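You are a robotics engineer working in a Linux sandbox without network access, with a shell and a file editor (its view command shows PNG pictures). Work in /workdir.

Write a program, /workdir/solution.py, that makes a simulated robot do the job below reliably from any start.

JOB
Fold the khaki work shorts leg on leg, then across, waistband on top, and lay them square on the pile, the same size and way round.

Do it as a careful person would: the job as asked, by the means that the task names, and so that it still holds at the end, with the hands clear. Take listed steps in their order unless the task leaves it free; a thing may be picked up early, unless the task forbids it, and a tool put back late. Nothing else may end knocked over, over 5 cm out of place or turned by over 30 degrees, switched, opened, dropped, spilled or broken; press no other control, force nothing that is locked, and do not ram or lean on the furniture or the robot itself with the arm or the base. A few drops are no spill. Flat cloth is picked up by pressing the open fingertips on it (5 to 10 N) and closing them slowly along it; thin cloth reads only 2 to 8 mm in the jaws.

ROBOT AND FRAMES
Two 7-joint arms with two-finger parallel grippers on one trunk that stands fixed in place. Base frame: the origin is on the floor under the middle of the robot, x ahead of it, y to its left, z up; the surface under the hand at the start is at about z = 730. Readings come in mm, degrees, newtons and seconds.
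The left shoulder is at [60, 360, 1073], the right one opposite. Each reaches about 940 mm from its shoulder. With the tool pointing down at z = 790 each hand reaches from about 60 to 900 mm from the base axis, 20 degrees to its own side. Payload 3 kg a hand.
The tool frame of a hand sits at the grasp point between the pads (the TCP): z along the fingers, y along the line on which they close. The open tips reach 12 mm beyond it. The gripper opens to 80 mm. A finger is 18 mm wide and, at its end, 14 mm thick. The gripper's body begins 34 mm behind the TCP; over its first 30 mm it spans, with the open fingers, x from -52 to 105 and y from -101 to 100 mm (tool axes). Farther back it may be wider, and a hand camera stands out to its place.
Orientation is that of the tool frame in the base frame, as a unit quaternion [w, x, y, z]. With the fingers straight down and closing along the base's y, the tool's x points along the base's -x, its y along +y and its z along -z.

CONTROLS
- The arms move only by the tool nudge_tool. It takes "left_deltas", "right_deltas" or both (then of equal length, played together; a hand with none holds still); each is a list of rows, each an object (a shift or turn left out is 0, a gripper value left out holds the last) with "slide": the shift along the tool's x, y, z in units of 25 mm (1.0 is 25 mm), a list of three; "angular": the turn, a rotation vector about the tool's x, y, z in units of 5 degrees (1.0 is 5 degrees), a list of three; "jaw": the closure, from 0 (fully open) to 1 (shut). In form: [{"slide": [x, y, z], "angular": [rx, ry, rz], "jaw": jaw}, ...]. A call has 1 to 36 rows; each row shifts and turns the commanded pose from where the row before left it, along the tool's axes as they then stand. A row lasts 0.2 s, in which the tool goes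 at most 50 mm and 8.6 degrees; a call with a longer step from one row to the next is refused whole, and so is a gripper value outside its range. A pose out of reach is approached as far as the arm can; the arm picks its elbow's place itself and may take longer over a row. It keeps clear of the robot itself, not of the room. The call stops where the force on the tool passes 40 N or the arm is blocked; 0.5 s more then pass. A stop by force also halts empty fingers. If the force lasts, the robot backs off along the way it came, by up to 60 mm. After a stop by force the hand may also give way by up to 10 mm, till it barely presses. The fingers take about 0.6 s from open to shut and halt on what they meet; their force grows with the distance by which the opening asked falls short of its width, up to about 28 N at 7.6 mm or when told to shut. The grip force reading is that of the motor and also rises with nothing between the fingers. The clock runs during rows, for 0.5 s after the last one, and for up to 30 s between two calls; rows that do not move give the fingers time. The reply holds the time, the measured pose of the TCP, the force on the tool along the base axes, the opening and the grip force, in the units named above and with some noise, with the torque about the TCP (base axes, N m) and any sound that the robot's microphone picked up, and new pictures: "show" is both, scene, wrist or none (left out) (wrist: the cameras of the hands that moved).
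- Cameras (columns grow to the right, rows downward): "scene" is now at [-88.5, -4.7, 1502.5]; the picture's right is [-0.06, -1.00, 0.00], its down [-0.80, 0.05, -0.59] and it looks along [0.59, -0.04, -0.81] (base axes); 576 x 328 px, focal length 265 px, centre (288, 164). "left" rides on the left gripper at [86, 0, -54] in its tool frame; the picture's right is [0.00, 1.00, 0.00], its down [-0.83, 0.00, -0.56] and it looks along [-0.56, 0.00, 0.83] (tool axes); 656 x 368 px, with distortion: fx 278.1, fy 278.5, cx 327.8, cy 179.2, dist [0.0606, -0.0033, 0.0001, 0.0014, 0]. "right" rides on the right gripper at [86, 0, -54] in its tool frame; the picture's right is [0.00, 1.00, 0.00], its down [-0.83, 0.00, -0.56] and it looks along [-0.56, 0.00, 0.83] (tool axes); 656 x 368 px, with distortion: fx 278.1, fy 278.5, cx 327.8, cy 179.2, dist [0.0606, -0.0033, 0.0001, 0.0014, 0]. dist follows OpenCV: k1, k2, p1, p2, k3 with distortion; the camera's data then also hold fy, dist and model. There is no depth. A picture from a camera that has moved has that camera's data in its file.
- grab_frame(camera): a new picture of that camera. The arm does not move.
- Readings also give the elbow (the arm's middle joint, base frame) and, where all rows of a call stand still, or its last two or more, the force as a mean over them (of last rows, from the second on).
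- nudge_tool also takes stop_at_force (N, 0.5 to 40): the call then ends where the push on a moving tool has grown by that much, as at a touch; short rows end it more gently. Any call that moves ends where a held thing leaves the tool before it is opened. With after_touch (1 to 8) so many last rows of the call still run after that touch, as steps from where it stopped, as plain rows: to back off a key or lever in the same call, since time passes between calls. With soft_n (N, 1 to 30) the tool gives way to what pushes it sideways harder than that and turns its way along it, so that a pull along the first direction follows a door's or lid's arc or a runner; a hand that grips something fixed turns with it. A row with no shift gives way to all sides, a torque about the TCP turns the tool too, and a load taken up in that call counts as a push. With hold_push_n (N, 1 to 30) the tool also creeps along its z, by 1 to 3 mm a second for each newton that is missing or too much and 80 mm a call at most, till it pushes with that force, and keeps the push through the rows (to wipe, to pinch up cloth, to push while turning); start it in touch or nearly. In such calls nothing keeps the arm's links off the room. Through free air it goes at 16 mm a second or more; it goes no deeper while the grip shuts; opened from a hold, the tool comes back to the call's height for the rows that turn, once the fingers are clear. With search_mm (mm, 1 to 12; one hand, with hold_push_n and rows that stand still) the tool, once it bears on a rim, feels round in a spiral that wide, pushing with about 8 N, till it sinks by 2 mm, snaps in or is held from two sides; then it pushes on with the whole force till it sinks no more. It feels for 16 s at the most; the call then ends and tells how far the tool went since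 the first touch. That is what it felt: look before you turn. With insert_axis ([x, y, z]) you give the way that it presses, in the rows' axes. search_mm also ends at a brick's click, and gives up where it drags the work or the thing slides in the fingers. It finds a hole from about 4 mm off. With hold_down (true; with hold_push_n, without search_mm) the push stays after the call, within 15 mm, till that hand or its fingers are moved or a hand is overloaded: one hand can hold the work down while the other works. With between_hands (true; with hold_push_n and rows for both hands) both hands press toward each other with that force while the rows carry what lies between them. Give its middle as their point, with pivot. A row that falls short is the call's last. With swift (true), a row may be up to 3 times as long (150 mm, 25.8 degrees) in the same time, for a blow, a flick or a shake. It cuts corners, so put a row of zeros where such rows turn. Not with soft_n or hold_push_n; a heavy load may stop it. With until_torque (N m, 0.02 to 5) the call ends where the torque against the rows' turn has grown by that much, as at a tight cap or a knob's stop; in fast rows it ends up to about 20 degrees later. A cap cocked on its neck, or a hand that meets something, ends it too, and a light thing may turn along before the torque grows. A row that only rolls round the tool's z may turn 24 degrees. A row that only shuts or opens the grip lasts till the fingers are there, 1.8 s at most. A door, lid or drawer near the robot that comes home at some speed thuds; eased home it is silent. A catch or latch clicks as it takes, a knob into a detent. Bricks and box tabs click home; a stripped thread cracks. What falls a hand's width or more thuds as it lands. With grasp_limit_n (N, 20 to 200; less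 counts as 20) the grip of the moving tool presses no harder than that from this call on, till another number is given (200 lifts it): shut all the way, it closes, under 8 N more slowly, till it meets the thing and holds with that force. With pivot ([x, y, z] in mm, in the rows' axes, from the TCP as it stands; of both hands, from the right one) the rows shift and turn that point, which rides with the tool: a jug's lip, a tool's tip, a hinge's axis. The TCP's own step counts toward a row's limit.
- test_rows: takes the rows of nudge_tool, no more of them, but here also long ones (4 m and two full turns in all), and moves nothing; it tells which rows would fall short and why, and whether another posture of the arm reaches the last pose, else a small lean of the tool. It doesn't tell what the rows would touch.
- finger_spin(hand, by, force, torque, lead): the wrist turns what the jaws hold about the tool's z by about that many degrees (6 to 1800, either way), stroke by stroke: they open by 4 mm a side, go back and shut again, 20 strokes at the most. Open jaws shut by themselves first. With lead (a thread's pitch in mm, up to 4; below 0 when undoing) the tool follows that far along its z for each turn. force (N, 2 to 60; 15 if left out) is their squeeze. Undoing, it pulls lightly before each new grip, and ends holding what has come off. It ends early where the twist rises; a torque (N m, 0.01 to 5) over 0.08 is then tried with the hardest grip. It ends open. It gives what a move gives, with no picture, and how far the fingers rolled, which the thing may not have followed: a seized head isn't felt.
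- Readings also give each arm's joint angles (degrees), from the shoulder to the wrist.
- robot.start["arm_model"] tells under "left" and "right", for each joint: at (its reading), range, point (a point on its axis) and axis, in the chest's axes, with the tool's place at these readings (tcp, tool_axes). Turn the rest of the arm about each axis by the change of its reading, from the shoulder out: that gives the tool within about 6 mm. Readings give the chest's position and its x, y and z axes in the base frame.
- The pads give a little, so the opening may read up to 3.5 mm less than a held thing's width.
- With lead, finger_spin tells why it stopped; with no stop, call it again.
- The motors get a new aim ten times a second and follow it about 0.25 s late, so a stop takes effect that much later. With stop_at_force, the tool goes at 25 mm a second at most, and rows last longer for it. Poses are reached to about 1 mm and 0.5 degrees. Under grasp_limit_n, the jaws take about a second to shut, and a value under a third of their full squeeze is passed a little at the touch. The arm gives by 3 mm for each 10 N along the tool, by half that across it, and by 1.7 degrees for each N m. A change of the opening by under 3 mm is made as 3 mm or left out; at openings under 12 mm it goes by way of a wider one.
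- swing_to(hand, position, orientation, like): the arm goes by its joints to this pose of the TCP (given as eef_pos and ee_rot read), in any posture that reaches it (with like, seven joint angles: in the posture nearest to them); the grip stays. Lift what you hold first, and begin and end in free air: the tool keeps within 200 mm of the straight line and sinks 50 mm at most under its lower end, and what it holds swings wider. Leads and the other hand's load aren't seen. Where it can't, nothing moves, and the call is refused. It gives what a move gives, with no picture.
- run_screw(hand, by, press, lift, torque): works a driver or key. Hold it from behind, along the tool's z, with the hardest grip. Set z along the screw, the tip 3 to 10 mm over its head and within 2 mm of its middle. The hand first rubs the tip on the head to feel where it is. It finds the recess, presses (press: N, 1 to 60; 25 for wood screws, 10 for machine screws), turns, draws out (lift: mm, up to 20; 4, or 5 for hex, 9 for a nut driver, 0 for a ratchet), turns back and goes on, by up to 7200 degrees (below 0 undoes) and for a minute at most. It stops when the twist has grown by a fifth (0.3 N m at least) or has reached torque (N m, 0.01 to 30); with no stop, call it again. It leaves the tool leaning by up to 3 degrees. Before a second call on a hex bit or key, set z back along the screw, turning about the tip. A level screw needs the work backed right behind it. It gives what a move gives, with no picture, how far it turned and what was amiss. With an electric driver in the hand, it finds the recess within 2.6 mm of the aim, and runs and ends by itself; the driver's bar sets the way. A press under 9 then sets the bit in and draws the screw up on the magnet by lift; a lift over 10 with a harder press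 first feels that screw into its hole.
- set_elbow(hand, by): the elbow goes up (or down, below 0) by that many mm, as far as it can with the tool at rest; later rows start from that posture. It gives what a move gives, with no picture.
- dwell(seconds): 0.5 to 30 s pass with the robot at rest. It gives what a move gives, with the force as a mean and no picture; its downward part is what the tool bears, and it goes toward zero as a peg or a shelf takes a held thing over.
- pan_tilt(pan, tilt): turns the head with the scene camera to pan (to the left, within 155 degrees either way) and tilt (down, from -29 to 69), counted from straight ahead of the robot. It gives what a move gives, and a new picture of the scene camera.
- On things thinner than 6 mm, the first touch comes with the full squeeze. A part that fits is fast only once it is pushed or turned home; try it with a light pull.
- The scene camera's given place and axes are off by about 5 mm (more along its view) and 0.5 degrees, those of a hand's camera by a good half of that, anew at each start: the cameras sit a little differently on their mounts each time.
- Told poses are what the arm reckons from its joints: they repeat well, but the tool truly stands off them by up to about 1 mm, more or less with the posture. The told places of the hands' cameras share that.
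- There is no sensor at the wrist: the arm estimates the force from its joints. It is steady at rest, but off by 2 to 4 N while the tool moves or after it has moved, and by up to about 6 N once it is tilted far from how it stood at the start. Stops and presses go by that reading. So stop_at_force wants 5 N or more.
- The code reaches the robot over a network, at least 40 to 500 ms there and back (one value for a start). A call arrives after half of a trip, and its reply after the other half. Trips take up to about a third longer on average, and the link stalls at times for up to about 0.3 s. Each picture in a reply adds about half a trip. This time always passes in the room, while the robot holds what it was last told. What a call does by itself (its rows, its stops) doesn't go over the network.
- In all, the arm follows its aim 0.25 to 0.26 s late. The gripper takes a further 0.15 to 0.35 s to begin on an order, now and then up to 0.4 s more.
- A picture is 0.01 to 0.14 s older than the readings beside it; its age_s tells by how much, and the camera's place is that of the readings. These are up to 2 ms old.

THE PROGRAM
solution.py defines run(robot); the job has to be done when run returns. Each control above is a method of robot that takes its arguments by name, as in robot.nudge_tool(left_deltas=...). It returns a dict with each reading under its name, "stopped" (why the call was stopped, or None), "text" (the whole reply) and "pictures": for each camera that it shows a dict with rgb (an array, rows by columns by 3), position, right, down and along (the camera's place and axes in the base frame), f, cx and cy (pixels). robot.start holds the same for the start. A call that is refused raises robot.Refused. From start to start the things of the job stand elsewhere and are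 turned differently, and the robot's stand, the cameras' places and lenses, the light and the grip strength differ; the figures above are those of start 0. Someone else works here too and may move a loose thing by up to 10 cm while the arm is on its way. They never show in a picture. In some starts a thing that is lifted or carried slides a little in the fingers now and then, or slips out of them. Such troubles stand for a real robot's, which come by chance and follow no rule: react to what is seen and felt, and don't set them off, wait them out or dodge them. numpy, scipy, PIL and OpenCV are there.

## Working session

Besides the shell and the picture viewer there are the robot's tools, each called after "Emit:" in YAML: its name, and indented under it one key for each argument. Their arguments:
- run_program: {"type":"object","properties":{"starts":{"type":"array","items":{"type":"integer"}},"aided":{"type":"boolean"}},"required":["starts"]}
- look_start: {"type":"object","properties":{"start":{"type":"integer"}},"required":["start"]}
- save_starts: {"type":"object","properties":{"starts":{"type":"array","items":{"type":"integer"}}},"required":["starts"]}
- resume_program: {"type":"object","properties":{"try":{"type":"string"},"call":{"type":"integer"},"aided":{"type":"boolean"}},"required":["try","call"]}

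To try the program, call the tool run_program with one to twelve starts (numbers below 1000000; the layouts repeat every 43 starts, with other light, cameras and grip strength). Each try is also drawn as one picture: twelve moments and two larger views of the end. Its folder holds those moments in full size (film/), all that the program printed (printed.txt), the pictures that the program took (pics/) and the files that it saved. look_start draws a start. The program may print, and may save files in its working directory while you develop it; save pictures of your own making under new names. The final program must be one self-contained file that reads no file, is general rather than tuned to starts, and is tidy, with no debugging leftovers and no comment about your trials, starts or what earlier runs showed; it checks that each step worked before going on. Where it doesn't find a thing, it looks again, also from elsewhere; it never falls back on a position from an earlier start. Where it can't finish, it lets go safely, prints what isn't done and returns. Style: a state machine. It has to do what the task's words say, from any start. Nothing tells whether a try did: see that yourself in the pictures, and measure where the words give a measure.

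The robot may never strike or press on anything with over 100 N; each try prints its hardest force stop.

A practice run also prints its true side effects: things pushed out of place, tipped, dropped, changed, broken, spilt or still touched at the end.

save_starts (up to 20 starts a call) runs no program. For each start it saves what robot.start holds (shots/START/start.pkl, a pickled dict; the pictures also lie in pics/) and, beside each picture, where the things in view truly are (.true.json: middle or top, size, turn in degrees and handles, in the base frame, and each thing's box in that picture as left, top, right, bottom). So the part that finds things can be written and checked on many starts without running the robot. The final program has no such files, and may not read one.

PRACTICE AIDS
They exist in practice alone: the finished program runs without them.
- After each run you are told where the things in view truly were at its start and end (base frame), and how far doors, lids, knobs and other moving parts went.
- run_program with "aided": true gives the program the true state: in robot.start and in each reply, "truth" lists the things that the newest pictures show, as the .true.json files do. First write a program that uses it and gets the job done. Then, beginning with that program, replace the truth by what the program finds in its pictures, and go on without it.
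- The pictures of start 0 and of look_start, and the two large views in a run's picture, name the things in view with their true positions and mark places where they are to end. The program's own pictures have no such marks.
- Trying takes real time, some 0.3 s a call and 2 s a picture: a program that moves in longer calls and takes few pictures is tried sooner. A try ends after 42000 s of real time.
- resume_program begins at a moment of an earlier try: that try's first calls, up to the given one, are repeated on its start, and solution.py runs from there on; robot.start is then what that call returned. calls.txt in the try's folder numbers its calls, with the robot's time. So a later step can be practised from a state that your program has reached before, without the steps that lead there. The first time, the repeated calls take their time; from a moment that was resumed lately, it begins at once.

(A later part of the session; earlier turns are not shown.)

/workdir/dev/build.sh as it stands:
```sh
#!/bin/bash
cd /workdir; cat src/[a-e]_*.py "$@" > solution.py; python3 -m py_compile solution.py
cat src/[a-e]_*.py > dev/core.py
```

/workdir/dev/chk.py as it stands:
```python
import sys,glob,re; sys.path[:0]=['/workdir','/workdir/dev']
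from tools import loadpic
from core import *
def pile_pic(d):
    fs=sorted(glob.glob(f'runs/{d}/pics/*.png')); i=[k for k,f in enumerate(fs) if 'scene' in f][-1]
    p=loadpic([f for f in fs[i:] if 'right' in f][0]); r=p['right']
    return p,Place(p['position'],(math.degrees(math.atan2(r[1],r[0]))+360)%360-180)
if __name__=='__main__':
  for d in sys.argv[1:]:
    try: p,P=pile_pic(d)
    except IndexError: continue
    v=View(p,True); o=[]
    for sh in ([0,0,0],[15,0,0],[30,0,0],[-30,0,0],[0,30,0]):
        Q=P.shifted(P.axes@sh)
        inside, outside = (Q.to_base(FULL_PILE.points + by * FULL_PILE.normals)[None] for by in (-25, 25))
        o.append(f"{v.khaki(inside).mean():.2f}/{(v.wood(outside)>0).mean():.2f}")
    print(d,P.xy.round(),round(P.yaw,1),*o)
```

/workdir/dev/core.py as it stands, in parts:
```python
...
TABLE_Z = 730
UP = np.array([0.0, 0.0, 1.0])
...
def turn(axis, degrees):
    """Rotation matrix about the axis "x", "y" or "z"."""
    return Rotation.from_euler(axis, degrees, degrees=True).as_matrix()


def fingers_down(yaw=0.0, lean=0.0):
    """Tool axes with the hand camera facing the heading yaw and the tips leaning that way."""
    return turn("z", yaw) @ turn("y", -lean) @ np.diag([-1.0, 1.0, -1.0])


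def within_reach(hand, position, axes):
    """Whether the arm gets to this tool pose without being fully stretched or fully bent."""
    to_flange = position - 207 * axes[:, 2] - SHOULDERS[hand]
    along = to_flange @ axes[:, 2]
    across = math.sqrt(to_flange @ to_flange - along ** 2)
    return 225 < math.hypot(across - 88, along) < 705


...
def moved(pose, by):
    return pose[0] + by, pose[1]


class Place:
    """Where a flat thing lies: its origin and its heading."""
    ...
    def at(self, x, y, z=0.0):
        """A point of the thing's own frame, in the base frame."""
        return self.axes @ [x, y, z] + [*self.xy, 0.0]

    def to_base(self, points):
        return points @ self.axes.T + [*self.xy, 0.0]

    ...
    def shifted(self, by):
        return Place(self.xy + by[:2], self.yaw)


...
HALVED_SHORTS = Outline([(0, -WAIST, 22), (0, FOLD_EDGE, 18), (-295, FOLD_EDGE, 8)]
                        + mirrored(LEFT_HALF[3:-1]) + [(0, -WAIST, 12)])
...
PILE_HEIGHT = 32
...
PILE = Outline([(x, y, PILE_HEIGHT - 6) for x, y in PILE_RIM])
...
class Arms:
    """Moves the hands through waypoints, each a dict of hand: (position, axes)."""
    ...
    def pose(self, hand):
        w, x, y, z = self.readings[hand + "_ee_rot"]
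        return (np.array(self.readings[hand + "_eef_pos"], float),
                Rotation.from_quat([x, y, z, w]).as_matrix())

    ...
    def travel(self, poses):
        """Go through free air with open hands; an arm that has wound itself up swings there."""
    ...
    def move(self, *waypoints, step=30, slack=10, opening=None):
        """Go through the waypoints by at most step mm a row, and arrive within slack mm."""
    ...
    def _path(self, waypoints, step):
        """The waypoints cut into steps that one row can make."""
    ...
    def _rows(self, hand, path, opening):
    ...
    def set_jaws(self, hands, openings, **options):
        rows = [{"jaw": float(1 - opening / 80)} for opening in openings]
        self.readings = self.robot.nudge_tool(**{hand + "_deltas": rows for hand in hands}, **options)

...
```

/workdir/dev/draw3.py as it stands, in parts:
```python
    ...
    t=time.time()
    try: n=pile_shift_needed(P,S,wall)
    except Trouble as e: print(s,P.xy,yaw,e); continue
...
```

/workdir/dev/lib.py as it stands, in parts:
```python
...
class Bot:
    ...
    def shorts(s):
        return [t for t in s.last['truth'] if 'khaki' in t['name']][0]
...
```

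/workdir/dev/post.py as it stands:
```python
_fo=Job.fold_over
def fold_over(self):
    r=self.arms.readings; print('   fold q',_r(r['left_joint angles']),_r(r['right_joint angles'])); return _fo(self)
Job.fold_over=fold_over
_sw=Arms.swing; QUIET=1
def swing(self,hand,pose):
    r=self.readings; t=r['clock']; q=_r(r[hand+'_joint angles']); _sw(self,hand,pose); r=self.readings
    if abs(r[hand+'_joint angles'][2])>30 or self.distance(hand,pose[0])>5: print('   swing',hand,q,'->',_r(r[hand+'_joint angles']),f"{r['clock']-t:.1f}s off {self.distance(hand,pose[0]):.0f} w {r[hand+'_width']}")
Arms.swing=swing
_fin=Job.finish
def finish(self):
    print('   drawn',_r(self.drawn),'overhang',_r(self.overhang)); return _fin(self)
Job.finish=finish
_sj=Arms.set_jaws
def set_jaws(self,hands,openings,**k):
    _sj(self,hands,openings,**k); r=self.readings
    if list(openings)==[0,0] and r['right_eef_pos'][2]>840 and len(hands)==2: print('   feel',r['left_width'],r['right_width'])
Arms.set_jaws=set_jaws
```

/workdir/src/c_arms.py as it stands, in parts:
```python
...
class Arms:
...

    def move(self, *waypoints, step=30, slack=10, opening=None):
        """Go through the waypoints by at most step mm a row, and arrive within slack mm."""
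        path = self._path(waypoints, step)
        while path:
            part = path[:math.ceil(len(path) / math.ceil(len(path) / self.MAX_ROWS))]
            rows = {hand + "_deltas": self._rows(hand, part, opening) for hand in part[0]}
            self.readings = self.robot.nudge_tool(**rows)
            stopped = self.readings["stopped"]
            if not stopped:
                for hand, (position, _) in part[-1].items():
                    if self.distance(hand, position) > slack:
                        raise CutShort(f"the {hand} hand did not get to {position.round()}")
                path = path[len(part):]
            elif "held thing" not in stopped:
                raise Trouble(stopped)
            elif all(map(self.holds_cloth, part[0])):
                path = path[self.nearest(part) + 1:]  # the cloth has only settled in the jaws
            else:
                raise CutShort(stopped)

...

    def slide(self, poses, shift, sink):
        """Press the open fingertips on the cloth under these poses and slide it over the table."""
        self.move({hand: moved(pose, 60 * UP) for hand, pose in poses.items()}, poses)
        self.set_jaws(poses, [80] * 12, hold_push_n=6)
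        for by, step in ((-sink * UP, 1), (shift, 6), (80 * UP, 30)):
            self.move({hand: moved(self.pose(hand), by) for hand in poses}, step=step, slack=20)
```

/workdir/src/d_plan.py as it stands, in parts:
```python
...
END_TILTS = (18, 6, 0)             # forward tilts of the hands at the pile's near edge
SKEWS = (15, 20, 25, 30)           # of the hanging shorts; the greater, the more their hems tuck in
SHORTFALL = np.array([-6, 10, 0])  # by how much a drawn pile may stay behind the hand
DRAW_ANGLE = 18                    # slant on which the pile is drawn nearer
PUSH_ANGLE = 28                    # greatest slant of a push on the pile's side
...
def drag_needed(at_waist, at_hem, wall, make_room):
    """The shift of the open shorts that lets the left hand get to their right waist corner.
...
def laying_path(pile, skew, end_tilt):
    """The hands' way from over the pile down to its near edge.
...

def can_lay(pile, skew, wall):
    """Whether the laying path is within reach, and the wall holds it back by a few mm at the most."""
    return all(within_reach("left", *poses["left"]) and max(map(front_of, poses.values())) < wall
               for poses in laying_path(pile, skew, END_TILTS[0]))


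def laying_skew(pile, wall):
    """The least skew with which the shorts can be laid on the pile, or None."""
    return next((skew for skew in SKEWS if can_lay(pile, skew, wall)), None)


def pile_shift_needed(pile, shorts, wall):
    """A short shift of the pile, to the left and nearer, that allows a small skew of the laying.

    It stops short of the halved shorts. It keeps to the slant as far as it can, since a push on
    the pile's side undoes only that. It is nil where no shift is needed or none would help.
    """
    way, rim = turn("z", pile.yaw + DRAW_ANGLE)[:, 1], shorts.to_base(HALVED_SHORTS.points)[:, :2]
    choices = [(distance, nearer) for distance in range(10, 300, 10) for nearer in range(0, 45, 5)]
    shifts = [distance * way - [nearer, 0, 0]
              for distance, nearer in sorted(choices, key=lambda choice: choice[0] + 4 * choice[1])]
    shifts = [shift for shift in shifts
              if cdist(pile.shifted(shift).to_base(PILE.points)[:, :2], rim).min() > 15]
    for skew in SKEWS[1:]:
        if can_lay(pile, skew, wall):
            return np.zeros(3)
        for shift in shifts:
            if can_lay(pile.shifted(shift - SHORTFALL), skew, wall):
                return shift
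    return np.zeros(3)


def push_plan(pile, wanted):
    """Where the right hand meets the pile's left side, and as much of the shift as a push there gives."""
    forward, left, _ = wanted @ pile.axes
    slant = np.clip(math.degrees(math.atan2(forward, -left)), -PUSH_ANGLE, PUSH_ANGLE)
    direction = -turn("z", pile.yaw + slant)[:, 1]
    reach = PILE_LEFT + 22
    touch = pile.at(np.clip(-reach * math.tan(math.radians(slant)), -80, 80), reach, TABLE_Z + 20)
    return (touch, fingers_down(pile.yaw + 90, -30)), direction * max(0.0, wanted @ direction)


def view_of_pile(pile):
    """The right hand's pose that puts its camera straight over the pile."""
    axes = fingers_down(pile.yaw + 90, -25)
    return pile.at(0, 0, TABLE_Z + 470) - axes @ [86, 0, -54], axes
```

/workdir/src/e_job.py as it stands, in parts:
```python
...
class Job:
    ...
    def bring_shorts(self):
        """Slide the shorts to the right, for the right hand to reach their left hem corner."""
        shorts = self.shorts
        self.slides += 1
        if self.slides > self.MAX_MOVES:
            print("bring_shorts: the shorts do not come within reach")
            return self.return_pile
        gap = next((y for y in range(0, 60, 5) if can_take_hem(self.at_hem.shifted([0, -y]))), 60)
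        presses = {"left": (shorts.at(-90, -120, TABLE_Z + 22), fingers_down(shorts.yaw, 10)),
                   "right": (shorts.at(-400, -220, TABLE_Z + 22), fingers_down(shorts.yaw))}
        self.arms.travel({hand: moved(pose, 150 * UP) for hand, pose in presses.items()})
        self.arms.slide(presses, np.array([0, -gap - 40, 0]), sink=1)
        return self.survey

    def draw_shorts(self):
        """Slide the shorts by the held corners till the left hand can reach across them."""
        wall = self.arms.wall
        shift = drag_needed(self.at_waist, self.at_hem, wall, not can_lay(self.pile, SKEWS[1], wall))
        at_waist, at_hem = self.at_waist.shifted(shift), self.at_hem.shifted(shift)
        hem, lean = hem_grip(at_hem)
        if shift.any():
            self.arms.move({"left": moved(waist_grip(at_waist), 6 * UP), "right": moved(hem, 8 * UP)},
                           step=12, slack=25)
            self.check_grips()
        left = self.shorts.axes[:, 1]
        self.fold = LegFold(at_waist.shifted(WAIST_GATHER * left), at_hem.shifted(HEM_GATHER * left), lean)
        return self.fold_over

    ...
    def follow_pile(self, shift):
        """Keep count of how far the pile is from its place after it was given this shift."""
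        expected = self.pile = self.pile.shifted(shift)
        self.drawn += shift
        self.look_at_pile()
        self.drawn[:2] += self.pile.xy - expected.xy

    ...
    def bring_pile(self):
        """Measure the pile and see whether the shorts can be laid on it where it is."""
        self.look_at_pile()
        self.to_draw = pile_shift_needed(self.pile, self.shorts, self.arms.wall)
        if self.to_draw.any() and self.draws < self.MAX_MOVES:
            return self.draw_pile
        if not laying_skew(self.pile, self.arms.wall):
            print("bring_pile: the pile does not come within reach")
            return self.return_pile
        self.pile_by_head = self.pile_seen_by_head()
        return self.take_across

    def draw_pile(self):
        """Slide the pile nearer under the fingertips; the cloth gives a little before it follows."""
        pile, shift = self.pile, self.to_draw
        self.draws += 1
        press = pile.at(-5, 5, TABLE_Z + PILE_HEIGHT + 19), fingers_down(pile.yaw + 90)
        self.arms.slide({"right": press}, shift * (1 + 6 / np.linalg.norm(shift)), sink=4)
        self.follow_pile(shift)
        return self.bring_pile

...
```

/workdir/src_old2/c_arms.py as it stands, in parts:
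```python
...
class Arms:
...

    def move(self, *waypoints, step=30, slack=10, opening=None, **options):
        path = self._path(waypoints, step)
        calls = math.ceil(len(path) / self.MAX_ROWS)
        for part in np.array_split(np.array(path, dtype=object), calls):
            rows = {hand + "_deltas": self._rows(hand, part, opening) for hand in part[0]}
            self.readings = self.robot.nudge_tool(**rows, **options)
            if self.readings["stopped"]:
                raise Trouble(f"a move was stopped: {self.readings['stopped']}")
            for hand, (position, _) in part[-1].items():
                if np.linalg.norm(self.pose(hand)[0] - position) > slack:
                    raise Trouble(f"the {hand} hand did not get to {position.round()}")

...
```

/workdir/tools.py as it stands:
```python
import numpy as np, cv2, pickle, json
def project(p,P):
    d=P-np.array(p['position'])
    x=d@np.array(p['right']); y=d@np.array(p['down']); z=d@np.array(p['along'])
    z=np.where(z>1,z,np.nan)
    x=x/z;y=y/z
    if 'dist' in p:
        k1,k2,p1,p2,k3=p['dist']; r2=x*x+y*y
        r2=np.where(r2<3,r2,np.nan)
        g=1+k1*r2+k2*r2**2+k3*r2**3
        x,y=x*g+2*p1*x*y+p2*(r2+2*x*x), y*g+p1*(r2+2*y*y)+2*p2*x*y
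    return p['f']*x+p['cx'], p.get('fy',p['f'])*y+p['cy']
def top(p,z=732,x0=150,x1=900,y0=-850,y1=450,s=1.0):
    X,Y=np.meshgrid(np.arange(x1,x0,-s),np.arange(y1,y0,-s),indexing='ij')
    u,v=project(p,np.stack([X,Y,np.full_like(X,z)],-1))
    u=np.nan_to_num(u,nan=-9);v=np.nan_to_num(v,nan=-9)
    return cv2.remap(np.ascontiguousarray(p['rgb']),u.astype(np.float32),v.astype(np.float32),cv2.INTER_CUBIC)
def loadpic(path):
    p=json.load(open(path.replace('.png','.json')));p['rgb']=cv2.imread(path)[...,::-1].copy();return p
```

View /workdir/m0.png

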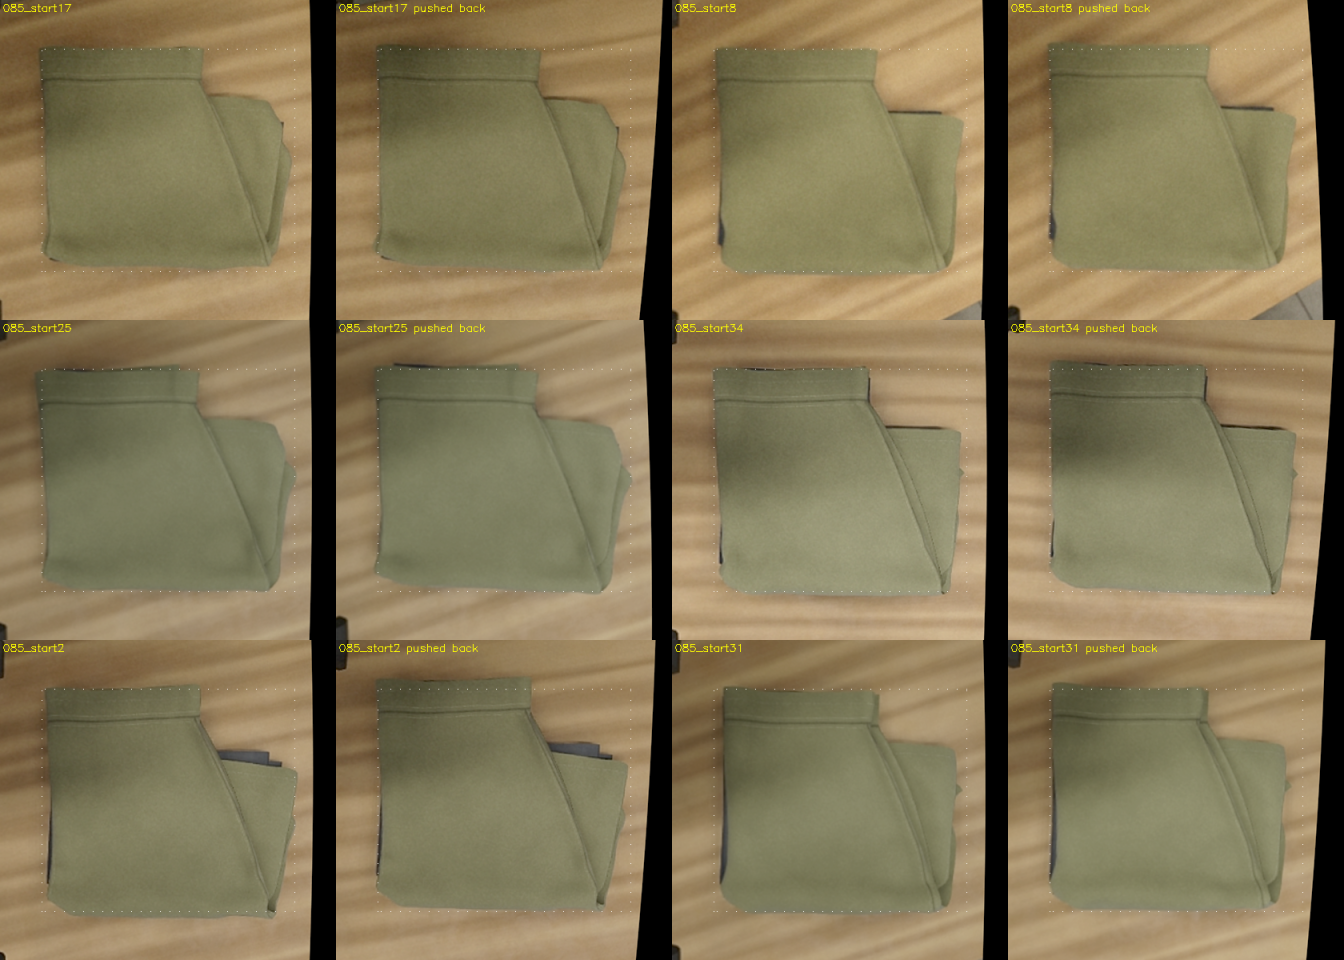

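```bash
cd /workdir && sed -n 24,34p runs/085_start8/calls.txt; sed -n 24,33p runs/085_start17/calls.txt; cat > dev/x1.py <<'E'

import os
def variant(name):
    for i in range(1000):
        try: os.mkdir(f'/tmp/var_{name}_{i}'); return i
        except FileExistsError: pass
def run(robot):
    a=Arms(robot); r=robot.start; a.wall=850
    def piles():
        T=robot.grab_frame(camera='right')['truth']
        return [(np.array(t['centre'][:2]),t['yaw']+90) for k in ('grey','blue') for t in T if k in t['name']]
    P0=piles(); pile=Place(*P0[0])
    v=variant('slide1'); push,off=[(12,(-5,5)),(17,(-5,5)),(12,(15,30)),(17,(15,30))][v%4]
    shift=np.array([-25,100,0.]) if pile.xy[1]>-520 else np.array([-15,160,0.])
    press=pile.at(*off,TABLE_Z+PILE_HEIGHT+19),fingers_down(pile.yaw+90)
    a.move({'right':moved(press,60*UP)},{'right':press})
    a.set_jaws(['right'],[80]*8,hold_push_n=push); print('v',v,push,off,a.readings['right_eef_pos'],a.readings['right_force'])
    for i in range(3):
        path=a._path([{'right':moved(a.pose('right'),shift/3)}],6)
        a.readings=robot.nudge_tool(right_deltas=a._rows('right',path,None),hold_push_n=push); print('   ',a.readings['right_eef_pos'],a.readings['right_force'],a.readings['stopped'])
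    a.move({'right':moved(a.pose('right'),80*UP)}); a.travel({'right':view_of_pile(pile.shifted(shift))})
    for p,q in zip(P0,piles()): print('asked',shift[:2],'got',q[0]-p[0],round(q[1]-p[1]))
E
dev/build.sh dev/x1.py
```

```text
24 49.5 s nudge_tool
25 51.1 s nudge_tool
26 53.2 s nudge_tool
27 56.0 s nudge_tool
28 60.5 s nudge_tool
29 60.9 s grab_frame
30 64.9 s nudge_tool
31 68.3 s nudge_tool
32 70.2 s nudge_tool
33 72.8 s nudge_tool
34 74.5 s nudge_tool
24 45.1 s nudge_tool
25 46.5 s nudge_tool
26 48.3 s nudge_tool
27 50.6 s nudge_tool
28 54.4 s nudge_tool
29 54.5 s grab_frame
30 57.9 s nudge_tool
31 60.9 s nudge_tool
32 62.3 s nudge_tool
33 68.5 s nudge_tool
```

Emit:
resume_program:
  try: "085_start8"
  call: 29
  aided: true

```text
start 8: the program ran to its end; ended at 80 s after 9 calls; force stops 0; side effects: shorts pile was pushed out of place; picture: runs/086_start8/film.png
truly, at the start (base frame, mm): khaki work shorts middle [533.0, 70.0, 733.0], its own corners (two of the hem, then the upper outer ends) [[279.0, 374.0, 737.0], [312.0, -259.0, 736.0], [785.0, -115.0, 737.0], [763.0, 277.0, 741.0]], the middle of its top edge [775.0, 83.0, 732.0], 100% lying open; folded grey shorts middle [592.0, -495.0, 754.0], turned -111.0 degrees; folded blue shorts middle [597.0, -481.0, 738.0], turned -114.0 degrees
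truly, at the end (base frame, mm): khaki work shorts middle [550.0, -4.0, 736.0], its own corners (two of the hem, then the upper outer ends) [[343.0, -192.0, 745.0], [334.0, -206.0, 733.0], [788.0, -28.0, 735.0], [796.0, -19.0, 750.0]], the middle of its top edge [768.0, 161.0, 737.0], 51% lying open; folded grey shorts middle [585.0, -420.0, 754.0], turned -111.0 degrees; folded blue shorts middle [590.0, -408.0, 738.0], turned -113.0 degrees
v 0 12 (-5, 5) [590.2, -488.4, 772.6] [-2.4, 0.0, 11.7]
    [582.1, -457.0, 772.2] [2.1, -6.4, 10.7] None
    [574.4, -425.0, 772.4] [3.1, -8.1, 11.3] None
    [565.3, -389.9, 772.6] [0.6, -6.3, 10.5] None
asked [-25. 100.] got [-7. 75.] 0
asked [-25. 100.] got [-7. 73.] 1
```

Emit:
resume_program:
  try: "085_start8"
  call: 29
  aided: true

```text
start 8: the program ran to its end; ended at 80 s after 9 calls; force stops 0; side effects: shorts pile was pushed out of place; picture: runs/087_start8/film.png
truly, at the start (base frame, mm): khaki work shorts middle [533.0, 70.0, 733.0], its own corners (two of the hem, then the upper outer ends) [[279.0, 374.0, 737.0], [312.0, -259.0, 736.0], [785.0, -115.0, 737.0], [763.0, 277.0, 741.0]], the middle of its top edge [775.0, 83.0, 732.0], 100% lying open; folded grey shorts middle [592.0, -495.0, 754.0], turned -111.0 degrees; folded blue shorts middle [597.0, -481.0, 738.0], turned -114.0 degrees
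truly, at the end (base frame, mm): khaki work shorts middle [550.0, -4.0, 736.0], its own corners (two of the hem, then the upper outer ends) [[343.0, -192.0, 745.0], [334.0, -206.0, 733.0], [788.0, -28.0, 735.0], [796.0, -19.0, 750.0]], the middle of its top edge [768.0, 161.0, 737.0], 51% lying open; folded grey shorts middle [571.0, -405.0, 754.0], turned -114.0 degrees; folded blue shorts middle [579.0, -390.0, 738.0], turned -117.0 degrees
v 1 17 (-5, 5) [590.2, -488.1, 772.0] [-4.0, 1.2, 17.4]
    [583.7, -459.6, 772.2] [3.9, -10.8, 15.8] None
    [574.8, -424.2, 772.0] [1.8, -7.0, 16.6] None
    [566.5, -391.3, 772.0] [1.3, -7.1, 14.2] None
asked [-25. 100.] got [-21.  90.] -3
asked [-25. 100.] got [-18.  91.] -3
```

Emit:
resume_program:
  try: "085_start8"
  call: 29
  aided: true

```text
start 8: the program ran to its end; ended at 79 s after 9 calls; force stops 0; side effects: shorts pile was pushed out of place; picture: runs/088_start8/film.png
truly, at the start (base frame, mm): khaki work shorts middle [533.0, 70.0, 733.0], its own corners (two of the hem, then the upper outer ends) [[279.0, 374.0, 737.0], [312.0, -259.0, 736.0], [785.0, -115.0, 737.0], [763.0, 277.0, 741.0]], the middle of its top edge [775.0, 83.0, 732.0], 100% lying open; folded grey shorts middle [592.0, -495.0, 754.0], turned -111.0 degrees; folded blue shorts middle [597.0, -481.0, 738.0], turned -114.0 degrees
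truly, at the end (base frame, mm): khaki work shorts middle [550.0, -4.0, 736.0], its own corners (two of the hem, then the upper outer ends) [[343.0, -192.0, 745.0], [334.0, -206.0, 733.0], [788.0, -28.0, 735.0], [796.0, -19.0, 750.0]], the middle of its top edge [768.0, 161.0, 737.0], 51% lying open; folded grey shorts middle [586.0, -423.0, 754.0], turned -109.0 degrees; folded blue shorts middle [590.0, -411.0, 738.0], turned -112.0 degrees
v 2 12 (15, 30) [617.8, -472.4, 772.4] [-1.2, 0.1, 11.8]
    [609.6, -442.6, 772.5] [-0.2, -9.4, 11.9] None
    [601.9, -408.8, 772.3] [2.0, -7.3, 12.9] None
    [592.8, -373.9, 772.3] [1.7, -4.6, 11.5] None
asked [-25. 100.] got [-6. 72.] 2
asked [-25. 100.] got [-7. 70.] 2
```

Emit:
resume_program:
  try: "085_start8"
  call: 29
  aided: true

```text
start 8: the program ran to its end; ended at 79 s after 9 calls; force stops 0; side effects: shorts pile was pushed out of place; picture: runs/089_start8/film.png
truly, at the start (base frame, mm): khaki work shorts middle [533.0, 70.0, 733.0], its own corners (two of the hem, then the upper outer ends) [[279.0, 374.0, 737.0], [312.0, -259.0, 736.0], [785.0, -115.0, 737.0], [763.0, 277.0, 741.0]], the middle of its top edge [775.0, 83.0, 732.0], 100% lying open; folded grey shorts middle [592.0, -495.0, 754.0], turned -111.0 degrees; folded blue shorts middle [597.0, -481.0, 738.0], turned -114.0 degrees
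truly, at the end (base frame, mm): khaki work shorts middle [550.0, -4.0, 736.0], its own corners (two of the hem, then the upper outer ends) [[343.0, -192.0, 745.0], [334.0, -206.0, 733.0], [788.0, -28.0, 735.0], [796.0, -19.0, 750.0]], the middle of its top edge [768.0, 161.0, 737.0], 51% lying open; folded grey shorts middle [575.0, -408.0, 754.0], turned -111.0 degrees; folded blue shorts middle [580.0, -394.0, 738.0], turned -114.0 degrees
v 3 17 (15, 30) [617.9, -471.9, 772.1] [-2.6, -0.6, 16.8]
    [610.4, -442.7, 772.2] [1.9, -9.9, 15.5] None
    [602.0, -408.6, 772.0] [2.5, -7.4, 17.0] None
    [594.3, -374.8, 771.9] [2.9, -7.2, 16.6] None
asked [-25. 100.] got [-17.  87.] 0
asked [-25. 100.] got [-17.  87.] 0
```

```bash
cd /workdir && for f in $(grep -l "skew" runs/0[4-8]*/printed.txt); do d=$(basename $(dirname $f)); grep -q "RESULT" $f || continue; k=$(grep -o "skew [0-9]*" $f | head -1); o=$(python3 dev/ontop.py $d 2>/dev/null | head -1); [ -n "$o" ] && echo "$k $o"; done | sort | awk '{print $2,$3,$5,$7,$9,$11,$13}' | column -c 160
```

```text
bash: column: command not found
```

```bash
cd /workdir && for f in $(grep -l "skew" runs/0[4-8]*/printed.txt); do d=$(basename $(dirname $f)); grep -q "RESULT" $f || continue; k=$(grep -o "skew [0-9]*" $f | head -1); o=$(python3 dev/ontop.py $d 2>/dev/null | head -1); [ -n "$o" ] && echo "$k $o"; done | sort | awk '{A[$2]=A[$2]" "substr($3,1,3)":"$13} END{for(k in A) print k,A[k]}'
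```

```text
15  058:310x281 058:305x276 061:309x283 062:315x282 063:313x277 075:322x297 079:419x399 080:334x303 083:329x285
20  045:308x288 045:308x277 063:311x284 085:313x277 085:313x292 085:299x283 085:311x285 085:308x283
25  045:308x277 058:322x276 058:329x265 058:297x271 080:316x282 083:311x279 083:304x291 085:323x282
30  045:299x275 045:312x276 058:307x276 063:323x279 080:312x278 083:315x284 083:295x285
```

```bash
cd /workdir && python3 - <<'E'
p='src/d_plan.py'; t=open(p).read()
a=t.index('def can_lay'); b=t.index('def push_plan')
t=t[:a]+'''def laying_skew(pile, wall):
    """The least skew that brings the laying path within reach and short of the wall, or None."""
    for skew in SKEW_COSTS:
        if all(within_reach("left", *poses["left"]) and max(map(front_of, poses.values())) < wall
               for poses in laying_path(pile, skew, END_TILTS[0])):
            return skew
    return None


def pile_shift_needed(pile, drawn, shorts, wall):
    """The best further shift of the pile, to the left and nearer; nil if none is needed or helps.

    It is short, allows a small skew and stops before the halved shorts. With what has been drawn
    already it keeps near the slant, since a push on the pile's side undoes only that.
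    """
    ahead, rim = turn("z", pile.yaw + DRAW_ANGLE)[:, 0], shorts.to_base(HALVED_SHORTS.points)

    def cost(shift):
        remainder = max(0.0, -(drawn + shift) @ ahead)
        there, effort = pile, 0
        if shift.any():
            there, effort = pile.shifted(shift - SHORTFALL), DRAW_COST + np.linalg.norm(shift)
            gap = cdist(pile.shifted(shift).to_base(PILE.points)[:, :2], rim[:, :2]).min()
            if remainder > 40 or gap < 15:
                return math.inf
        return effort + remainder ** 2 / 4 + SKEW_COSTS.get(laying_skew(there, wall), math.inf)

    return min((np.array([x, y, 0.0]) for x in range(0, -100, -5) for y in range(0, 300, 10)), key=cost)


'''+t[b:]
a=t.index('SKEWS = '); b=t.index('DRAW_ANGLE = 18')
t=t[:a]+'''
SKEW_COSTS = {15: 0, 20: 0, 25: 50, 30: 140}  # the more askew the shorts hang, the more the hems tuck in
DRAW_COST = 40                     # of any draw of the pile; all costs count as mm of drawing
SHORTFALL = np.array([-6, 10, 0])  # by how much a drawn pile may stay behind
'''+t[b:]
open(p,'w').write(t)

p='src/c_arms.py'; t=open(p).read()
t=t.replace('def move(self, *waypoints, step=30, slack=10, opening=None):','def move(self, *waypoints, step=30, slack=10, opening=None, **options):')
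t=t.replace('self.readings = self.robot.nudge_tool(**rows)','self.readings = self.robot.nudge_tool(**rows, **options)')
a=t.index('    def slide(')
t=t[:a]+'''    def slide(self, poses, shift, push):
        """Slide the cloth under these poses with the open fingertips, as far as it goes along."""
        self.move({hand: moved(pose, 60 * UP) for hand, pose in poses.items()}, poses)
        self.set_jaws(poses, [80] * 10, hold_push_n=push)
        with contextlib.suppress(Trouble):
            self.move({hand: moved(self.pose(hand), shift) for hand in poses},
                      step=6, slack=20, hold_push_n=push)
        self.move({hand: moved(self.pose(hand), 80 * UP) for hand in poses}, slack=20)

'''
open(p,'w').write(t)

p='src/e_job.py'; t=open(p).read()
t=t.replace('''        shift = drag_needed(self.at_waist, self.at_hem, wall, not can_lay(self.pile, SKEWS[1], wall))
''','''        shift = drag_needed(self.at_waist, self.at_hem, wall, make_room=not laying_skew(self.pile, wall))
''')
t=t.replace('pile_shift_needed(self.pile, self.shorts, self.arms.wall)','pile_shift_needed(self.pile, self.drawn, self.shorts, self.arms.wall)')
t=t.replace('''        press = pile.at(-5, 5, TABLE_Z + PILE_HEIGHT + 19), fingers_down(pile.yaw + 90)
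        self.arms.slide({"right": press}, shift * (1 + 6 / np.linalg.norm(shift)), sink=4)
        self.follow_pile(shift)
''','''        press = pile.at(12, 30, TABLE_Z + PILE_HEIGHT + 19), fingers_down(pile.yaw + 90)
        self.arms.slide({"right": press}, shift * (1 + 12 / np.linalg.norm(shift)), push=17)
        self.follow_pile((self.arms.pose("right")[0] - press[0]) * [1, 1, 0])
''')
t=t.replace('np.array([0, -gap - 40, 0]), sink=1)','np.array([0, -gap - 40, 0]), push=9)')
open(p,'w').write(t)
E
dev/build.sh; sed -i 's/pile_shift_needed(P,S,wall)/pile_shift_needed(P,np.zeros(3),S,wall)/' dev/draw3.py; python3 dev/draw3.py
```

```text
2 [ 579. -552.] -9 848 skew None -> 20 shift [-15. 100.] to [ 564. -452.] rest 8 gap 65 0.4s
3 [ 583. -673.] -3 848 skew None -> 20 shift [-35. 170.] to [ 548. -503.] rest 11 gap 119 0.8s
4 [ 559. -548.] -1 848 skew None -> 20 shift [-5. 40.] to [ 554. -508.] rest 1 gap 128 0.3s
5 [ 560. -528.] -6 898 skew 30 -> 20 shift [-5. 50.] to [ 555. -478.] rest 3 gap 109 0.3s
7 [ 562. -534.] -4 848 skew 30 -> 20 shift [-10.  40.] to [ 552. -494.] rest 3 gap 110 0.3s
8 [ 591. -495.] -21 848 skew None -> 30 shift [-15.  70.] to [ 576. -425.] rest 16 gap 36 0.3s
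10 [ 567. -570.] -10 898 skew None -> 20 shift [-15. 110.] to [ 552. -460.] rest 8 gap 86 0.4s
11 [ 647. -508.] 2 898 skew None -> 15 shift [-30.  70.] to [ 617. -438.] rest 7 gap 95 0.4s
15 [ 585. -595.] 2 848 skew None -> 20 shift [-25.  80.] to [ 560. -515.] rest 6 gap 141 0.6s
17 [ 587. -574.] -22 848 skew None -> 30 shift [-10. 160.] to [ 577. -414.] rest 17 gap 28 0.4s
18 [ 540. -542.] 24 848 skew None -> 15 shift [-5. 30.] to [ 535. -512.] rest 2 gap 146 0.4s
19 [ 555. -546.] 2 848 skew None -> 20 shift [-5. 20.] to [ 550. -526.] rest 21 gap 150 0.3s
22 [ 600. -516.] 5 898 skew 30 -> 20 shift [ 0. 20.] to [ 600. -496.] rest 20 gap 153 0.3s
23 [ 575. -533.] -6 848 skew None -> 20 shift [-15.  60.] to [ 560. -473.] rest 5 gap 88 0.3s
25 [ 650. -471.] -17 898 skew None -> 30 shift [-30.  70.] to [ 620. -401.] rest 26 gap 37 0.4s
29 [ 511. -569.] -2 848 skew None -> 20 shift [ 0. 30.] to [ 511. -539.] rest 0 gap 148 0.3s
31 [ 517. -537.] -18 848 skew None -> 20 shift [ 0. 90.] to [ 517. -447.] rest 7 gap 42 0.3s
34 [ 598. -671.] -4 898 skew None -> 20 shift [-45. 180.] to [ 553. -491.] rest 14 gap 124 0.9s
36 [ 554. -587.] -9 848 skew None -> 20 shift [-15. 110.] to [ 539. -477.] rest 8 gap 84 0.5s
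99 [ 619. -690.] -15 898 skew None -> 25 shift [-15. 290.] to [ 604. -400.] rest 22 gap 34 0.8s
98 [ 579. -690.] 10 848 skew None -> 15 shift [-50. 150.] to [ 529. -540.] rest 6 gap 174 1.0s
97 [ 599. -600.] -18 848 skew None -> 25 shift [-25. 190.] to [ 574. -410.] rest 21 gap 20 0.6s
96 [ 589. -690.] -24 848 skew None -> None shift [0. 0.] to [ 589. -690.] rest 0 gap 293 0.5s
95 [ 599. -600.] 24 848 skew None -> 15 shift [-35. 100.] to [ 564. -500.] rest 2 gap 146 0.9s
```

```bash
cd /workdir && python3 - <<'E'
p='src/e_job.py'; t=open(p).read()
t=t.replace('''        wall = self.arms.wall
        shift = drag_needed(self.at_waist, self.at_hem, wall, make_room=not laying_skew(self.pile, wall))
''','''        make_room = self.pile.yaw < -8  # a pile that is turned to the right has to come far to the left
        shift = drag_needed(self.at_waist, self.at_hem, self.arms.wall, make_room)
''')
open(p,'w').write(t)
E
dev/build.sh dev/hook.py dev/post.py; grep -n "make_room" solution.py
```

```text
485:def drag_needed(at_waist, at_hem, wall, make_room):
497:        if (stretched or make_room) and can_follow and not cramped:
699:        make_room = self.pile.yaw < -8  # a pile that is turned to the right has to come far to the left
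700:        shift = drag_needed(self.at_waist, self.at_hem, self.arms.wall, make_room)
```

Emit:
run_program:
  starts: [51,60,68,9,3,36]
  aided: true

```text
start 51: the program ran to its end; ended at 165 s after 83 calls; force stops 4, the hardest at 40 N; side effects: none; picture: runs/090_start51/film.png
truly, at the start (base frame, mm): khaki work shorts middle [533.0, 70.0, 733.0], its own corners (two of the hem, then the upper outer ends) [[279.0, 374.0, 737.0], [312.0, -259.0, 736.0], [785.0, -115.0, 737.0], [763.0, 277.0, 741.0]], the middle of its top edge [775.0, 83.0, 732.0], 100% lying open; folded grey shorts middle [592.0, -495.0, 754.0], turned -111.0 degrees; folded blue shorts middle [597.0, -481.0, 738.0], turned -114.0 degrees
truly, at the end (base frame, mm): khaki work shorts middle [589.0, -464.0, 771.0], its own corners (two of the hem, then the upper outer ends) [[565.0, -648.0, 760.0], [596.0, -658.0, 766.0], [738.0, -537.0, 763.0], [722.0, -554.0, 780.0]], the middle of its top edge [772.0, -373.0, 775.0], 33% lying open; folded grey shorts middle [596.0, -492.0, 754.0], turned -109.0 degrees; folded blue shorts middle [600.0, -480.0, 738.0], turned -112.0 degrees
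take_corners 37.8 w 3.9 3.1 f 19.8 3.6
   drag [ 0. 55.]
   fold q (1, 44, 0, 110, -6, 11, 10) (72, 72, 5, 52, -15, 46, 40)
   RIGHT_HEM (770, 185) 9.3 sh 1.00 err (1, -1) moved (37, -14)
   ! 64.6 ['stopped in row 4 (right hand): the force on the tool passed its limit at 40 N (the readings are from after the stop); the commanded pose is now the measured one']
   ! 67.8 ['stopped in row 13 (right hand): the force on the tool passed its limit at 40 N (the readings are from after the stop); the commanded pose is now the measured one']
   draw from (593, -493) -21 asked (-15, 80) got (3, 38) 1
   ! 77.3 ['stopped in row 3 (right hand): the force on the tool passed its limit at 40 N (the readings are from after the stop); the commanded pose is now the measured one']
   draw from (596, -456) -21 asked (-20, 30) got (-9, 22) 0
   ! 90.4 ['stopped in row 4 (right hand): the force on the tool passed its limit at 40 N (the readings are from after the stop); the commanded pose is now the measured one']
   F 92.1 [4.9, -11.9, 16.4] [594.8, -394.9, 772.2]
   draw from (588, -434) -21 asked (-10, 10) got (-3, 7) 0
   HALVED_SHORTS (774, 168) 7.9 sh 0.84 TRUE yaw 8.4 at (771, 177) wl-wr (-1, -4, 20) hl-hr (7, 11, 14) neck (1, -17, 751) top 763
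   shut 7.7 8.8 f 14.2 19.7
take_across 123.1 w 7.3 8.5 f 13.6 19.1
   wall 852.0 pile [ 584.8 -427. ] -20.5 skew 30 drawn (-9, 68)
   feel 0.0 0.0
   FULL_PILE (582, -426) -18.9 sh 0.65 err (-1, 2) 1.1
   q (29, 4, -23, 107, -21, 81, -59)
RESULT 147.6 a -135..149 n -158..177 size 335x284 top 801 C [(-135, -136, 770), (54, -157, 766), (128, 177, 769), (-122, 146, 789)] hl,hr,wr,wl [(21, -158, 760), (54, -157, 766), (149, 3, 763), (140, -18, 780)] neck (129, 168, 775)
   FULL_PILE (595, -489) -17.7 sh 0.64 err (-1, 3) 1.3
   drawn (4, 4, 0) overhang (-3, 1)
Done.

start 60: the program ran to its end; ended at 149 s after 75 calls; force stops 0; side effects: none; picture: runs/090_start60/film.png
truly, at the start (base frame, mm): khaki work shorts middle [533.0, 20.0, 733.0], its own corners (two of the hem, then the upper outer ends) [[279.0, 324.0, 737.0], [312.0, -309.0, 736.0], [785.0, -165.0, 737.0], [763.0, 227.0, 741.0]], the middle of its top edge [775.0, 33.0, 732.0], 100% lying open; folded grey shorts middle [588.0, -574.0, 754.0], turned -112.0 degrees; folded blue shorts middle [594.0, -559.0, 738.0], turned -115.0 degrees
truly, at the end (base frame, mm): khaki work shorts middle [561.0, -550.0, 772.0], its own corners (two of the hem, then the upper outer ends) [[515.0, -697.0, 764.0], [554.0, -735.0, 763.0], [688.0, -655.0, 765.0], [688.0, -655.0, 780.0]], the middle of its top edge [758.0, -477.0, 775.0], 32% lying open; folded grey shorts middle [575.0, -570.0, 754.0], turned -113.0 degrees; folded blue shorts middle [582.0, -556.0, 738.0], turned -116.0 degrees
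take_corners 33.5 w 3.0 3.0 f 22.2 10.2
   drag [  0. 105.]
   fold q (0, 44, 0, 111, -8, 11, 12) (71, 72, 6, 52, -17, 46, 40)
   RIGHT_HEM (761, 191) 10.1 sh 1.00 err (2, 0) moved (36, -14)
   F 66.2 [-0.4, -9.7, 16.8] [595.9, -384.9, 772.0]
   draw from (583, -573) -22 asked (-10, 160) got (2, 149) 3
   F 76.4 [-5.5, -0.6, 16.6] [607.8, -399.9, 772.1]
   F 78.2 [9.2, -4.7, 16.7] [581.9, -385.9, 772.0]
   draw from (586, -425) -19 asked (-20, 10) got (-25, 14) 0
   HALVED_SHORTS (766, 175) 8.5 sh 0.99 TRUE yaw 8.3 at (765, 175) wl-wr (9, 8, 15) hl-hr (12, 11, 12) neck (5, -8, 737) top 758
   shut 8.6 11.2 f 20.7 21.6
take_across 107.0 w 7.3 9.6 f 17.8 18.0
   wall 846.0 pile [ 560.9 -410.9] -19.0 skew 20 drawn (-22, 163)
   feel 0.0 0.0
   FULL_PILE (553, -414) -18.1 sh 0.87 err (-13, -3) 0.9
   q (25, 0, -17, 112, -22, 81, -57)
RESULT 130.5 a -137..137 n -160..158 size 318x274 top 804 C [(-137, -137, 781), (45, -160, 763), (132, 158, 775), (-127, 140, 790)] hl,hr,wr,wl [(-6, -140, 764), (45, -160, 763), (136, -33, 765), (137, -34, 780)] neck (132, 158, 775)
   FULL_PILE (562, -573) -22.2 sh 0.88 err (-13, -3) 0.8
   drawn (-13, 4, 0) overhang (-8, -3)
Done.

start 68: the program ran to its end; ended at 175 s after 75 calls; force stops 1, the hardest at 40 N; side effects: none; picture: runs/090_start68/film.png
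truly, at the start (base frame, mm): khaki work shorts middle [583.0, 120.0, 733.0], its own corners (two of the hem, then the upper outer ends) [[329.0, 424.0, 737.0], [362.0, -209.0, 736.0], [835.0, -65.0, 737.0], [813.0, 327.0, 741.0]], the middle of its top edge [825.0, 133.0, 732.0], 100% lying open
truly, at the end (base frame, mm): khaki work shorts middle [637.0, -450.0, 771.0], its own corners (two of the hem, then the upper outer ends) [[633.0, -577.0, 764.0], [648.0, -626.0, 773.0], [788.0, -523.0, 765.0], [765.0, -543.0, 779.0]], the middle of its top edge [822.0, -366.0, 786.0], 32% lying open; folded grey shorts middle [647.0, -470.0, 754.0], turned -107.0 degrees; folded blue shorts middle [649.0, -459.0, 738.0], turned -110.0 degrees
take_corners 42.0 w 4.0 3.5 f 21.1 6.2
   drag [-5. 10.]
   fold q (3, 49, -2, 99, 0, 17, 5) (78, 73, -10, 54, -4, 36, 36)
   RIGHT_HEM (814, 179) 7.6 sh 1.00 err (-1, -4) moved (27, -12)
   ! 68.9 ['stopped in row 5 (right hand): the force on the tool passed its limit at 40 N (the readings are from after the stop); the commanded pose is now the measured one']
   F 73.0 [-6.9, -6.4, 18.9] [646.7, -359.9, 772.4]
   draw from (652, -471) -17 asked (-25, 80) got (-14, 70) -1
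   F 85.6 [-5.2, -0.3, 16.1] [658.8, -376.4, 772.4]
   F 87.7 [2.6, -7.5, 16.1] [645.8, -349.3, 772.3]
   draw from (638, -401) -18 asked (-10, 20) got (-10, 26) 0
   HALVED_SHORTS (816, 166) 6.2 sh 0.96 TRUE yaw 7.2 at (816, 180) wl-wr (-9, -14, 18) hl-hr (2, -1, 11) neck (-3, -26, 755) top 757
   shut 8.6 9.1 f 19.6 20.7
take_across 127.0 w 7.2 8.6 f 17.1 20.2
   wall 902.0 pile [ 627.6 -375.3] -18.2 skew 30 drawn (-25, 95)
   feel 0.0 0.0
   FULL_PILE (625, -377) -17.9 sh 0.68 err (-2, -2) 0.1
   q (4, 12, 8, 96, -24, 85, -55)
RESULT 155.7 a -125..150 n -149..163 size 312x275 top 792 C [(-125, -146, 766), (46, -149, 773), (137, 163, 771), (-120, 151, 779)] hl,hr,wr,wl [(18, -107, 764), (46, -149, 773), (150, -10, 765), (134, -35, 779)] neck (137, 151, 786)
   FULL_PILE (645, -472) -16.9 sh 0.68 err (-2, -2) 0.1
   drawn (-5, 0, 0) overhang (-2, -2)
Done.

start 9: the program ran to its end; ended at 114 s after 52 calls; force stops 0; side effects: none; picture: runs/090_start9/film.png
truly, at the start (base frame, mm): khaki work shorts middle [523.0, 127.0, 733.0], its own corners (two of the hem, then the upper outer ends) [[282.0, 442.0, 737.0], [289.0, -192.0, 737.0], [767.0, -68.0, 737.0], [762.0, 324.0, 741.0]], the middle of its top edge [765.0, 130.0, 732.0], 100% lying open
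truly, at the end (base frame, mm): khaki work shorts middle [544.0, -483.0, 771.0], its own corners (two of the hem, then the upper outer ends) [[649.0, -630.0, 758.0], [672.0, -627.0, 770.0], [706.0, -472.0, 765.0], [692.0, -482.0, 781.0]], the middle of its top edge [640.0, -303.0, 780.0], 31% lying open; folded grey shorts middle [563.0, -493.0, 754.0], turned -70.0 degrees; folded blue shorts middle [551.0, -483.0, 738.0], turned -73.0 degrees
take_corners 38.0 w 3.1 4.0 f 26.4 6.3
   drag [0. 0.]
   fold q (14, 45, -10, 110, 26, 12, -16) (66, 74, 17, 51, -35, 46, 52)
   RIGHT_HEM (753, 166) 3.9 sh 1.00 err (-2, -4) moved (13, -1)
   HALVED_SHORTS (758, 161) 3.1 sh 0.94 TRUE yaw 3.6 at (756, 166) wl-wr (-12, 3, 16) hl-hr (10, 10, 16) neck (1, -13, 747) top 757
   shut 7.9 9.2 f 26.2 26.2
take_across 85.5 w 7.7 9.1 f 25.8 26.2
   wall 846.0 pile [ 563.2 -492.5] 19.5 skew 15 drawn (0, 0)
   feel 0.0 0.0
   FULL_PILE (563, -498) 19.8 sh 0.90 err (0, -5) -0.2
   q (-13, -17, 10, 134, -26, 55, -100)
RESULT 109.4 a -137..142 n -163..156 size 319x279 top 802 C [(-116, 143, 785), (-137, -126, 782), (57, -163, 770), (136, 156, 771)] hl,hr,wr,wl [(34, -158, 758), (57, -163, 770), (142, -29, 765), (125, -34, 781)] neck (137, 152, 780)
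   drawn (0, 0, 0) overhang (0, -5)
Done.

start 3: the program ran to its end; ended at 143 s after 67 calls; force stops 1, the hardest at 40 N; side effects: none; picture: runs/090_start3/film.png
truly, at the start (base frame, mm): khaki work shorts middle [533.0, -80.0, 733.0], its own corners (two of the hem, then the upper outer ends) [[279.0, 224.0, 737.0], [312.0, -409.0, 736.0], [785.0, -265.0, 737.0], [763.0, 127.0, 741.0]], the middle of its top edge [775.0, -67.0, 732.0], 100% lying open; folded grey shorts middle [584.0, -673.0, 754.0], turned -93.0 degrees; folded blue shorts middle [575.0, -669.0, 738.0], turned -96.0 degrees
truly, at the end (base frame, mm): khaki work shorts middle [573.0, -654.0, 772.0], its own corners (two of the hem, then the upper outer ends) [[609.0, -808.0, 764.0], [622.0, -834.0, 774.0], [735.0, -682.0, 763.0], [725.0, -707.0, 777.0]], the middle of its top edge [723.0, -517.0, 784.0], 32% lying open; folded grey shorts middle [592.0, -669.0, 754.0], turned -90.0 degrees; folded blue shorts middle [584.0, -670.0, 738.0], turned -93.0 degrees
take_corners 33.5 w 4.3 2.5 f 30.4 28.7
   drag [  0. 125.]
   fold q (10, 44, -2, 108, -8, 13, 20) (68, 62, 5, 66, -2, 56, 29)
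   RIGHT_HEM (765, 107) 9.4 sh 0.88 err (1, 0) moved (33, -15)
   ! 60.7 ['stopped in row 4 (right hand): the force on the tool passed its limit at 40 N (the readings are from after the stop); the commanded pose is now the measured one']
   F 67.5 [1.8, -8.6, 16.8] [551.3, -474.3, 772.0]
   draw from (582, -671) -4 asked (-45, 160) got (-42, 161) 0
   HALVED_SHORTS (770, 88) 7.1 sh 0.92 TRUE yaw 8.2 at (767, 96) wl-wr (-2, -11, 17) hl-hr (4, 13, 11) neck (2, -19, 752) top 761
   shut 7.7 11.2 f 24.2 22.9
take_across 97.9 w 7.2 8.6 f 24.8 22.4
   wall 850.0 pile [ 540.1 -509.4] -3.3 skew 20 drawn (-42, 161)
   feel 0.0 0.0
   FULL_PILE (535, -512) -2.1 sh 0.75 err (-7, -1) 0.9
   q (-28, -13, 24, 127, -22, 66, -82)
RESULT 124.5 a -140..143 n -165..163 size 328x283 top 800 C [(-140, -136, 773), (31, -165, 774), (130, 163, 768), (-120, 140, 787)] hl,hr,wr,wl [(18, -139, 764), (31, -165, 774), (143, -13, 763), (133, -37, 777)] neck (130, 153, 784)
   FULL_PILE (584, -671) 0.8 sh 0.76 err (-8, -2) 0.8
   drawn (7, 3, 0) overhang (-5, -3)
Done.

start 36: the program ran to its end; ended at 149 s after 75 calls; force stops 2, the hardest at 40 N; side effects: none; picture: runs/090_start36/film.png
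truly, at the start (base frame, mm): khaki work shorts middle [533.0, -30.0, 733.0], its own corners (two of the hem, then the upper outer ends) [[279.0, 274.0, 737.0], [312.0, -359.0, 736.0], [785.0, -215.0, 737.0], [764.0, 177.0, 741.0]], the middle of its top edge [775.0, -17.0, 732.0], 100% lying open; folded grey shorts middle [555.0, -587.0, 754.0], turned -99.0 degrees; folded blue shorts middle [551.0, -579.0, 738.0], turned -102.0 degrees
truly, at the end (base frame, mm): khaki work shorts middle [554.0, -565.0, 772.0], its own corners (two of the hem, then the upper outer ends) [[582.0, -727.0, 764.0], [632.0, -734.0, 753.0], [705.0, -623.0, 766.0], [700.0, -628.0, 779.0]], the middle of its top edge [713.0, -435.0, 776.0], 32% lying open; folded grey shorts middle [565.0, -587.0, 754.0], turned -95.0 degrees; folded blue shorts middle [557.0, -583.0, 738.0], turned -97.0 degrees
take_corners 31.9 w 3.2 2.6 f 16.2 31.5
   drag [  0. 155.]
   fold q (0, 44, 1, 110, -8, 11, 11) (72, 71, 5, 53, -15, 46, 40)
   RIGHT_HEM (763, 183) 9.3 sh 1.00 err (0, -7) moved (34, -15)
   ! 59.2 ['stopped in row 4 (right hand): the force on the tool passed its limit at 40 N (the readings are from after the stop); the commanded pose is now the measured one']
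   ! 60.4 ['stopped in row 3 (right hand): the force on the tool passed its limit at 40 N (the readings are from after the stop); the commanded pose is now the measured one']
   draw from (555, -589) -9 asked (-20, 110) got (0, 2) 0
   F 71.5 [-3.7, 2.7, 16.7] [573.1, -560.9, 771.3]
   F 76.3 [1.4, -8.4, 17.4] [552.5, -442.5, 771.4]
   draw from (555, -587) -9 asked (-20, 110) got (-12, 108) 2
   HALVED_SHORTS (769, 176) 8.3 sh 0.98 TRUE yaw 7.8 at (768, 175) wl-wr (4, 6, 16) hl-hr (12, 8, 8) neck (4, -7, 737) top 762
   shut 6.9 13.4 f 27.2 19.0
take_across 105.9 w 6.8 8.3 f 26.6 22.8
   wall 850.0 pile [ 543.  -479.4] -7.7 skew 20 drawn (-12, 110)
   feel 0.0 0.0
   FULL_PILE (543, -478) -5.9 sh 0.82 err (0, 0) 2.1
   q (-132, 13, 136, 123, -34, 75, -66)
RESULT 132.0 a -125..142 n -141..163 size 304x267 top 803 C [(-120, -130, 770), (78, -141, 753), (135, 163, 776), (-125, 146, 780)] hl,hr,wr,wl [(27, -138, 764), (78, -141, 753), (142, -25, 766), (137, -29, 779)] neck (135, 163, 776)
   FULL_PILE (565, -587) -2.5 sh 0.83 err (0, 0) 2.5
   drawn (11, 1, 0) overhang (0, 1)
Done.
```

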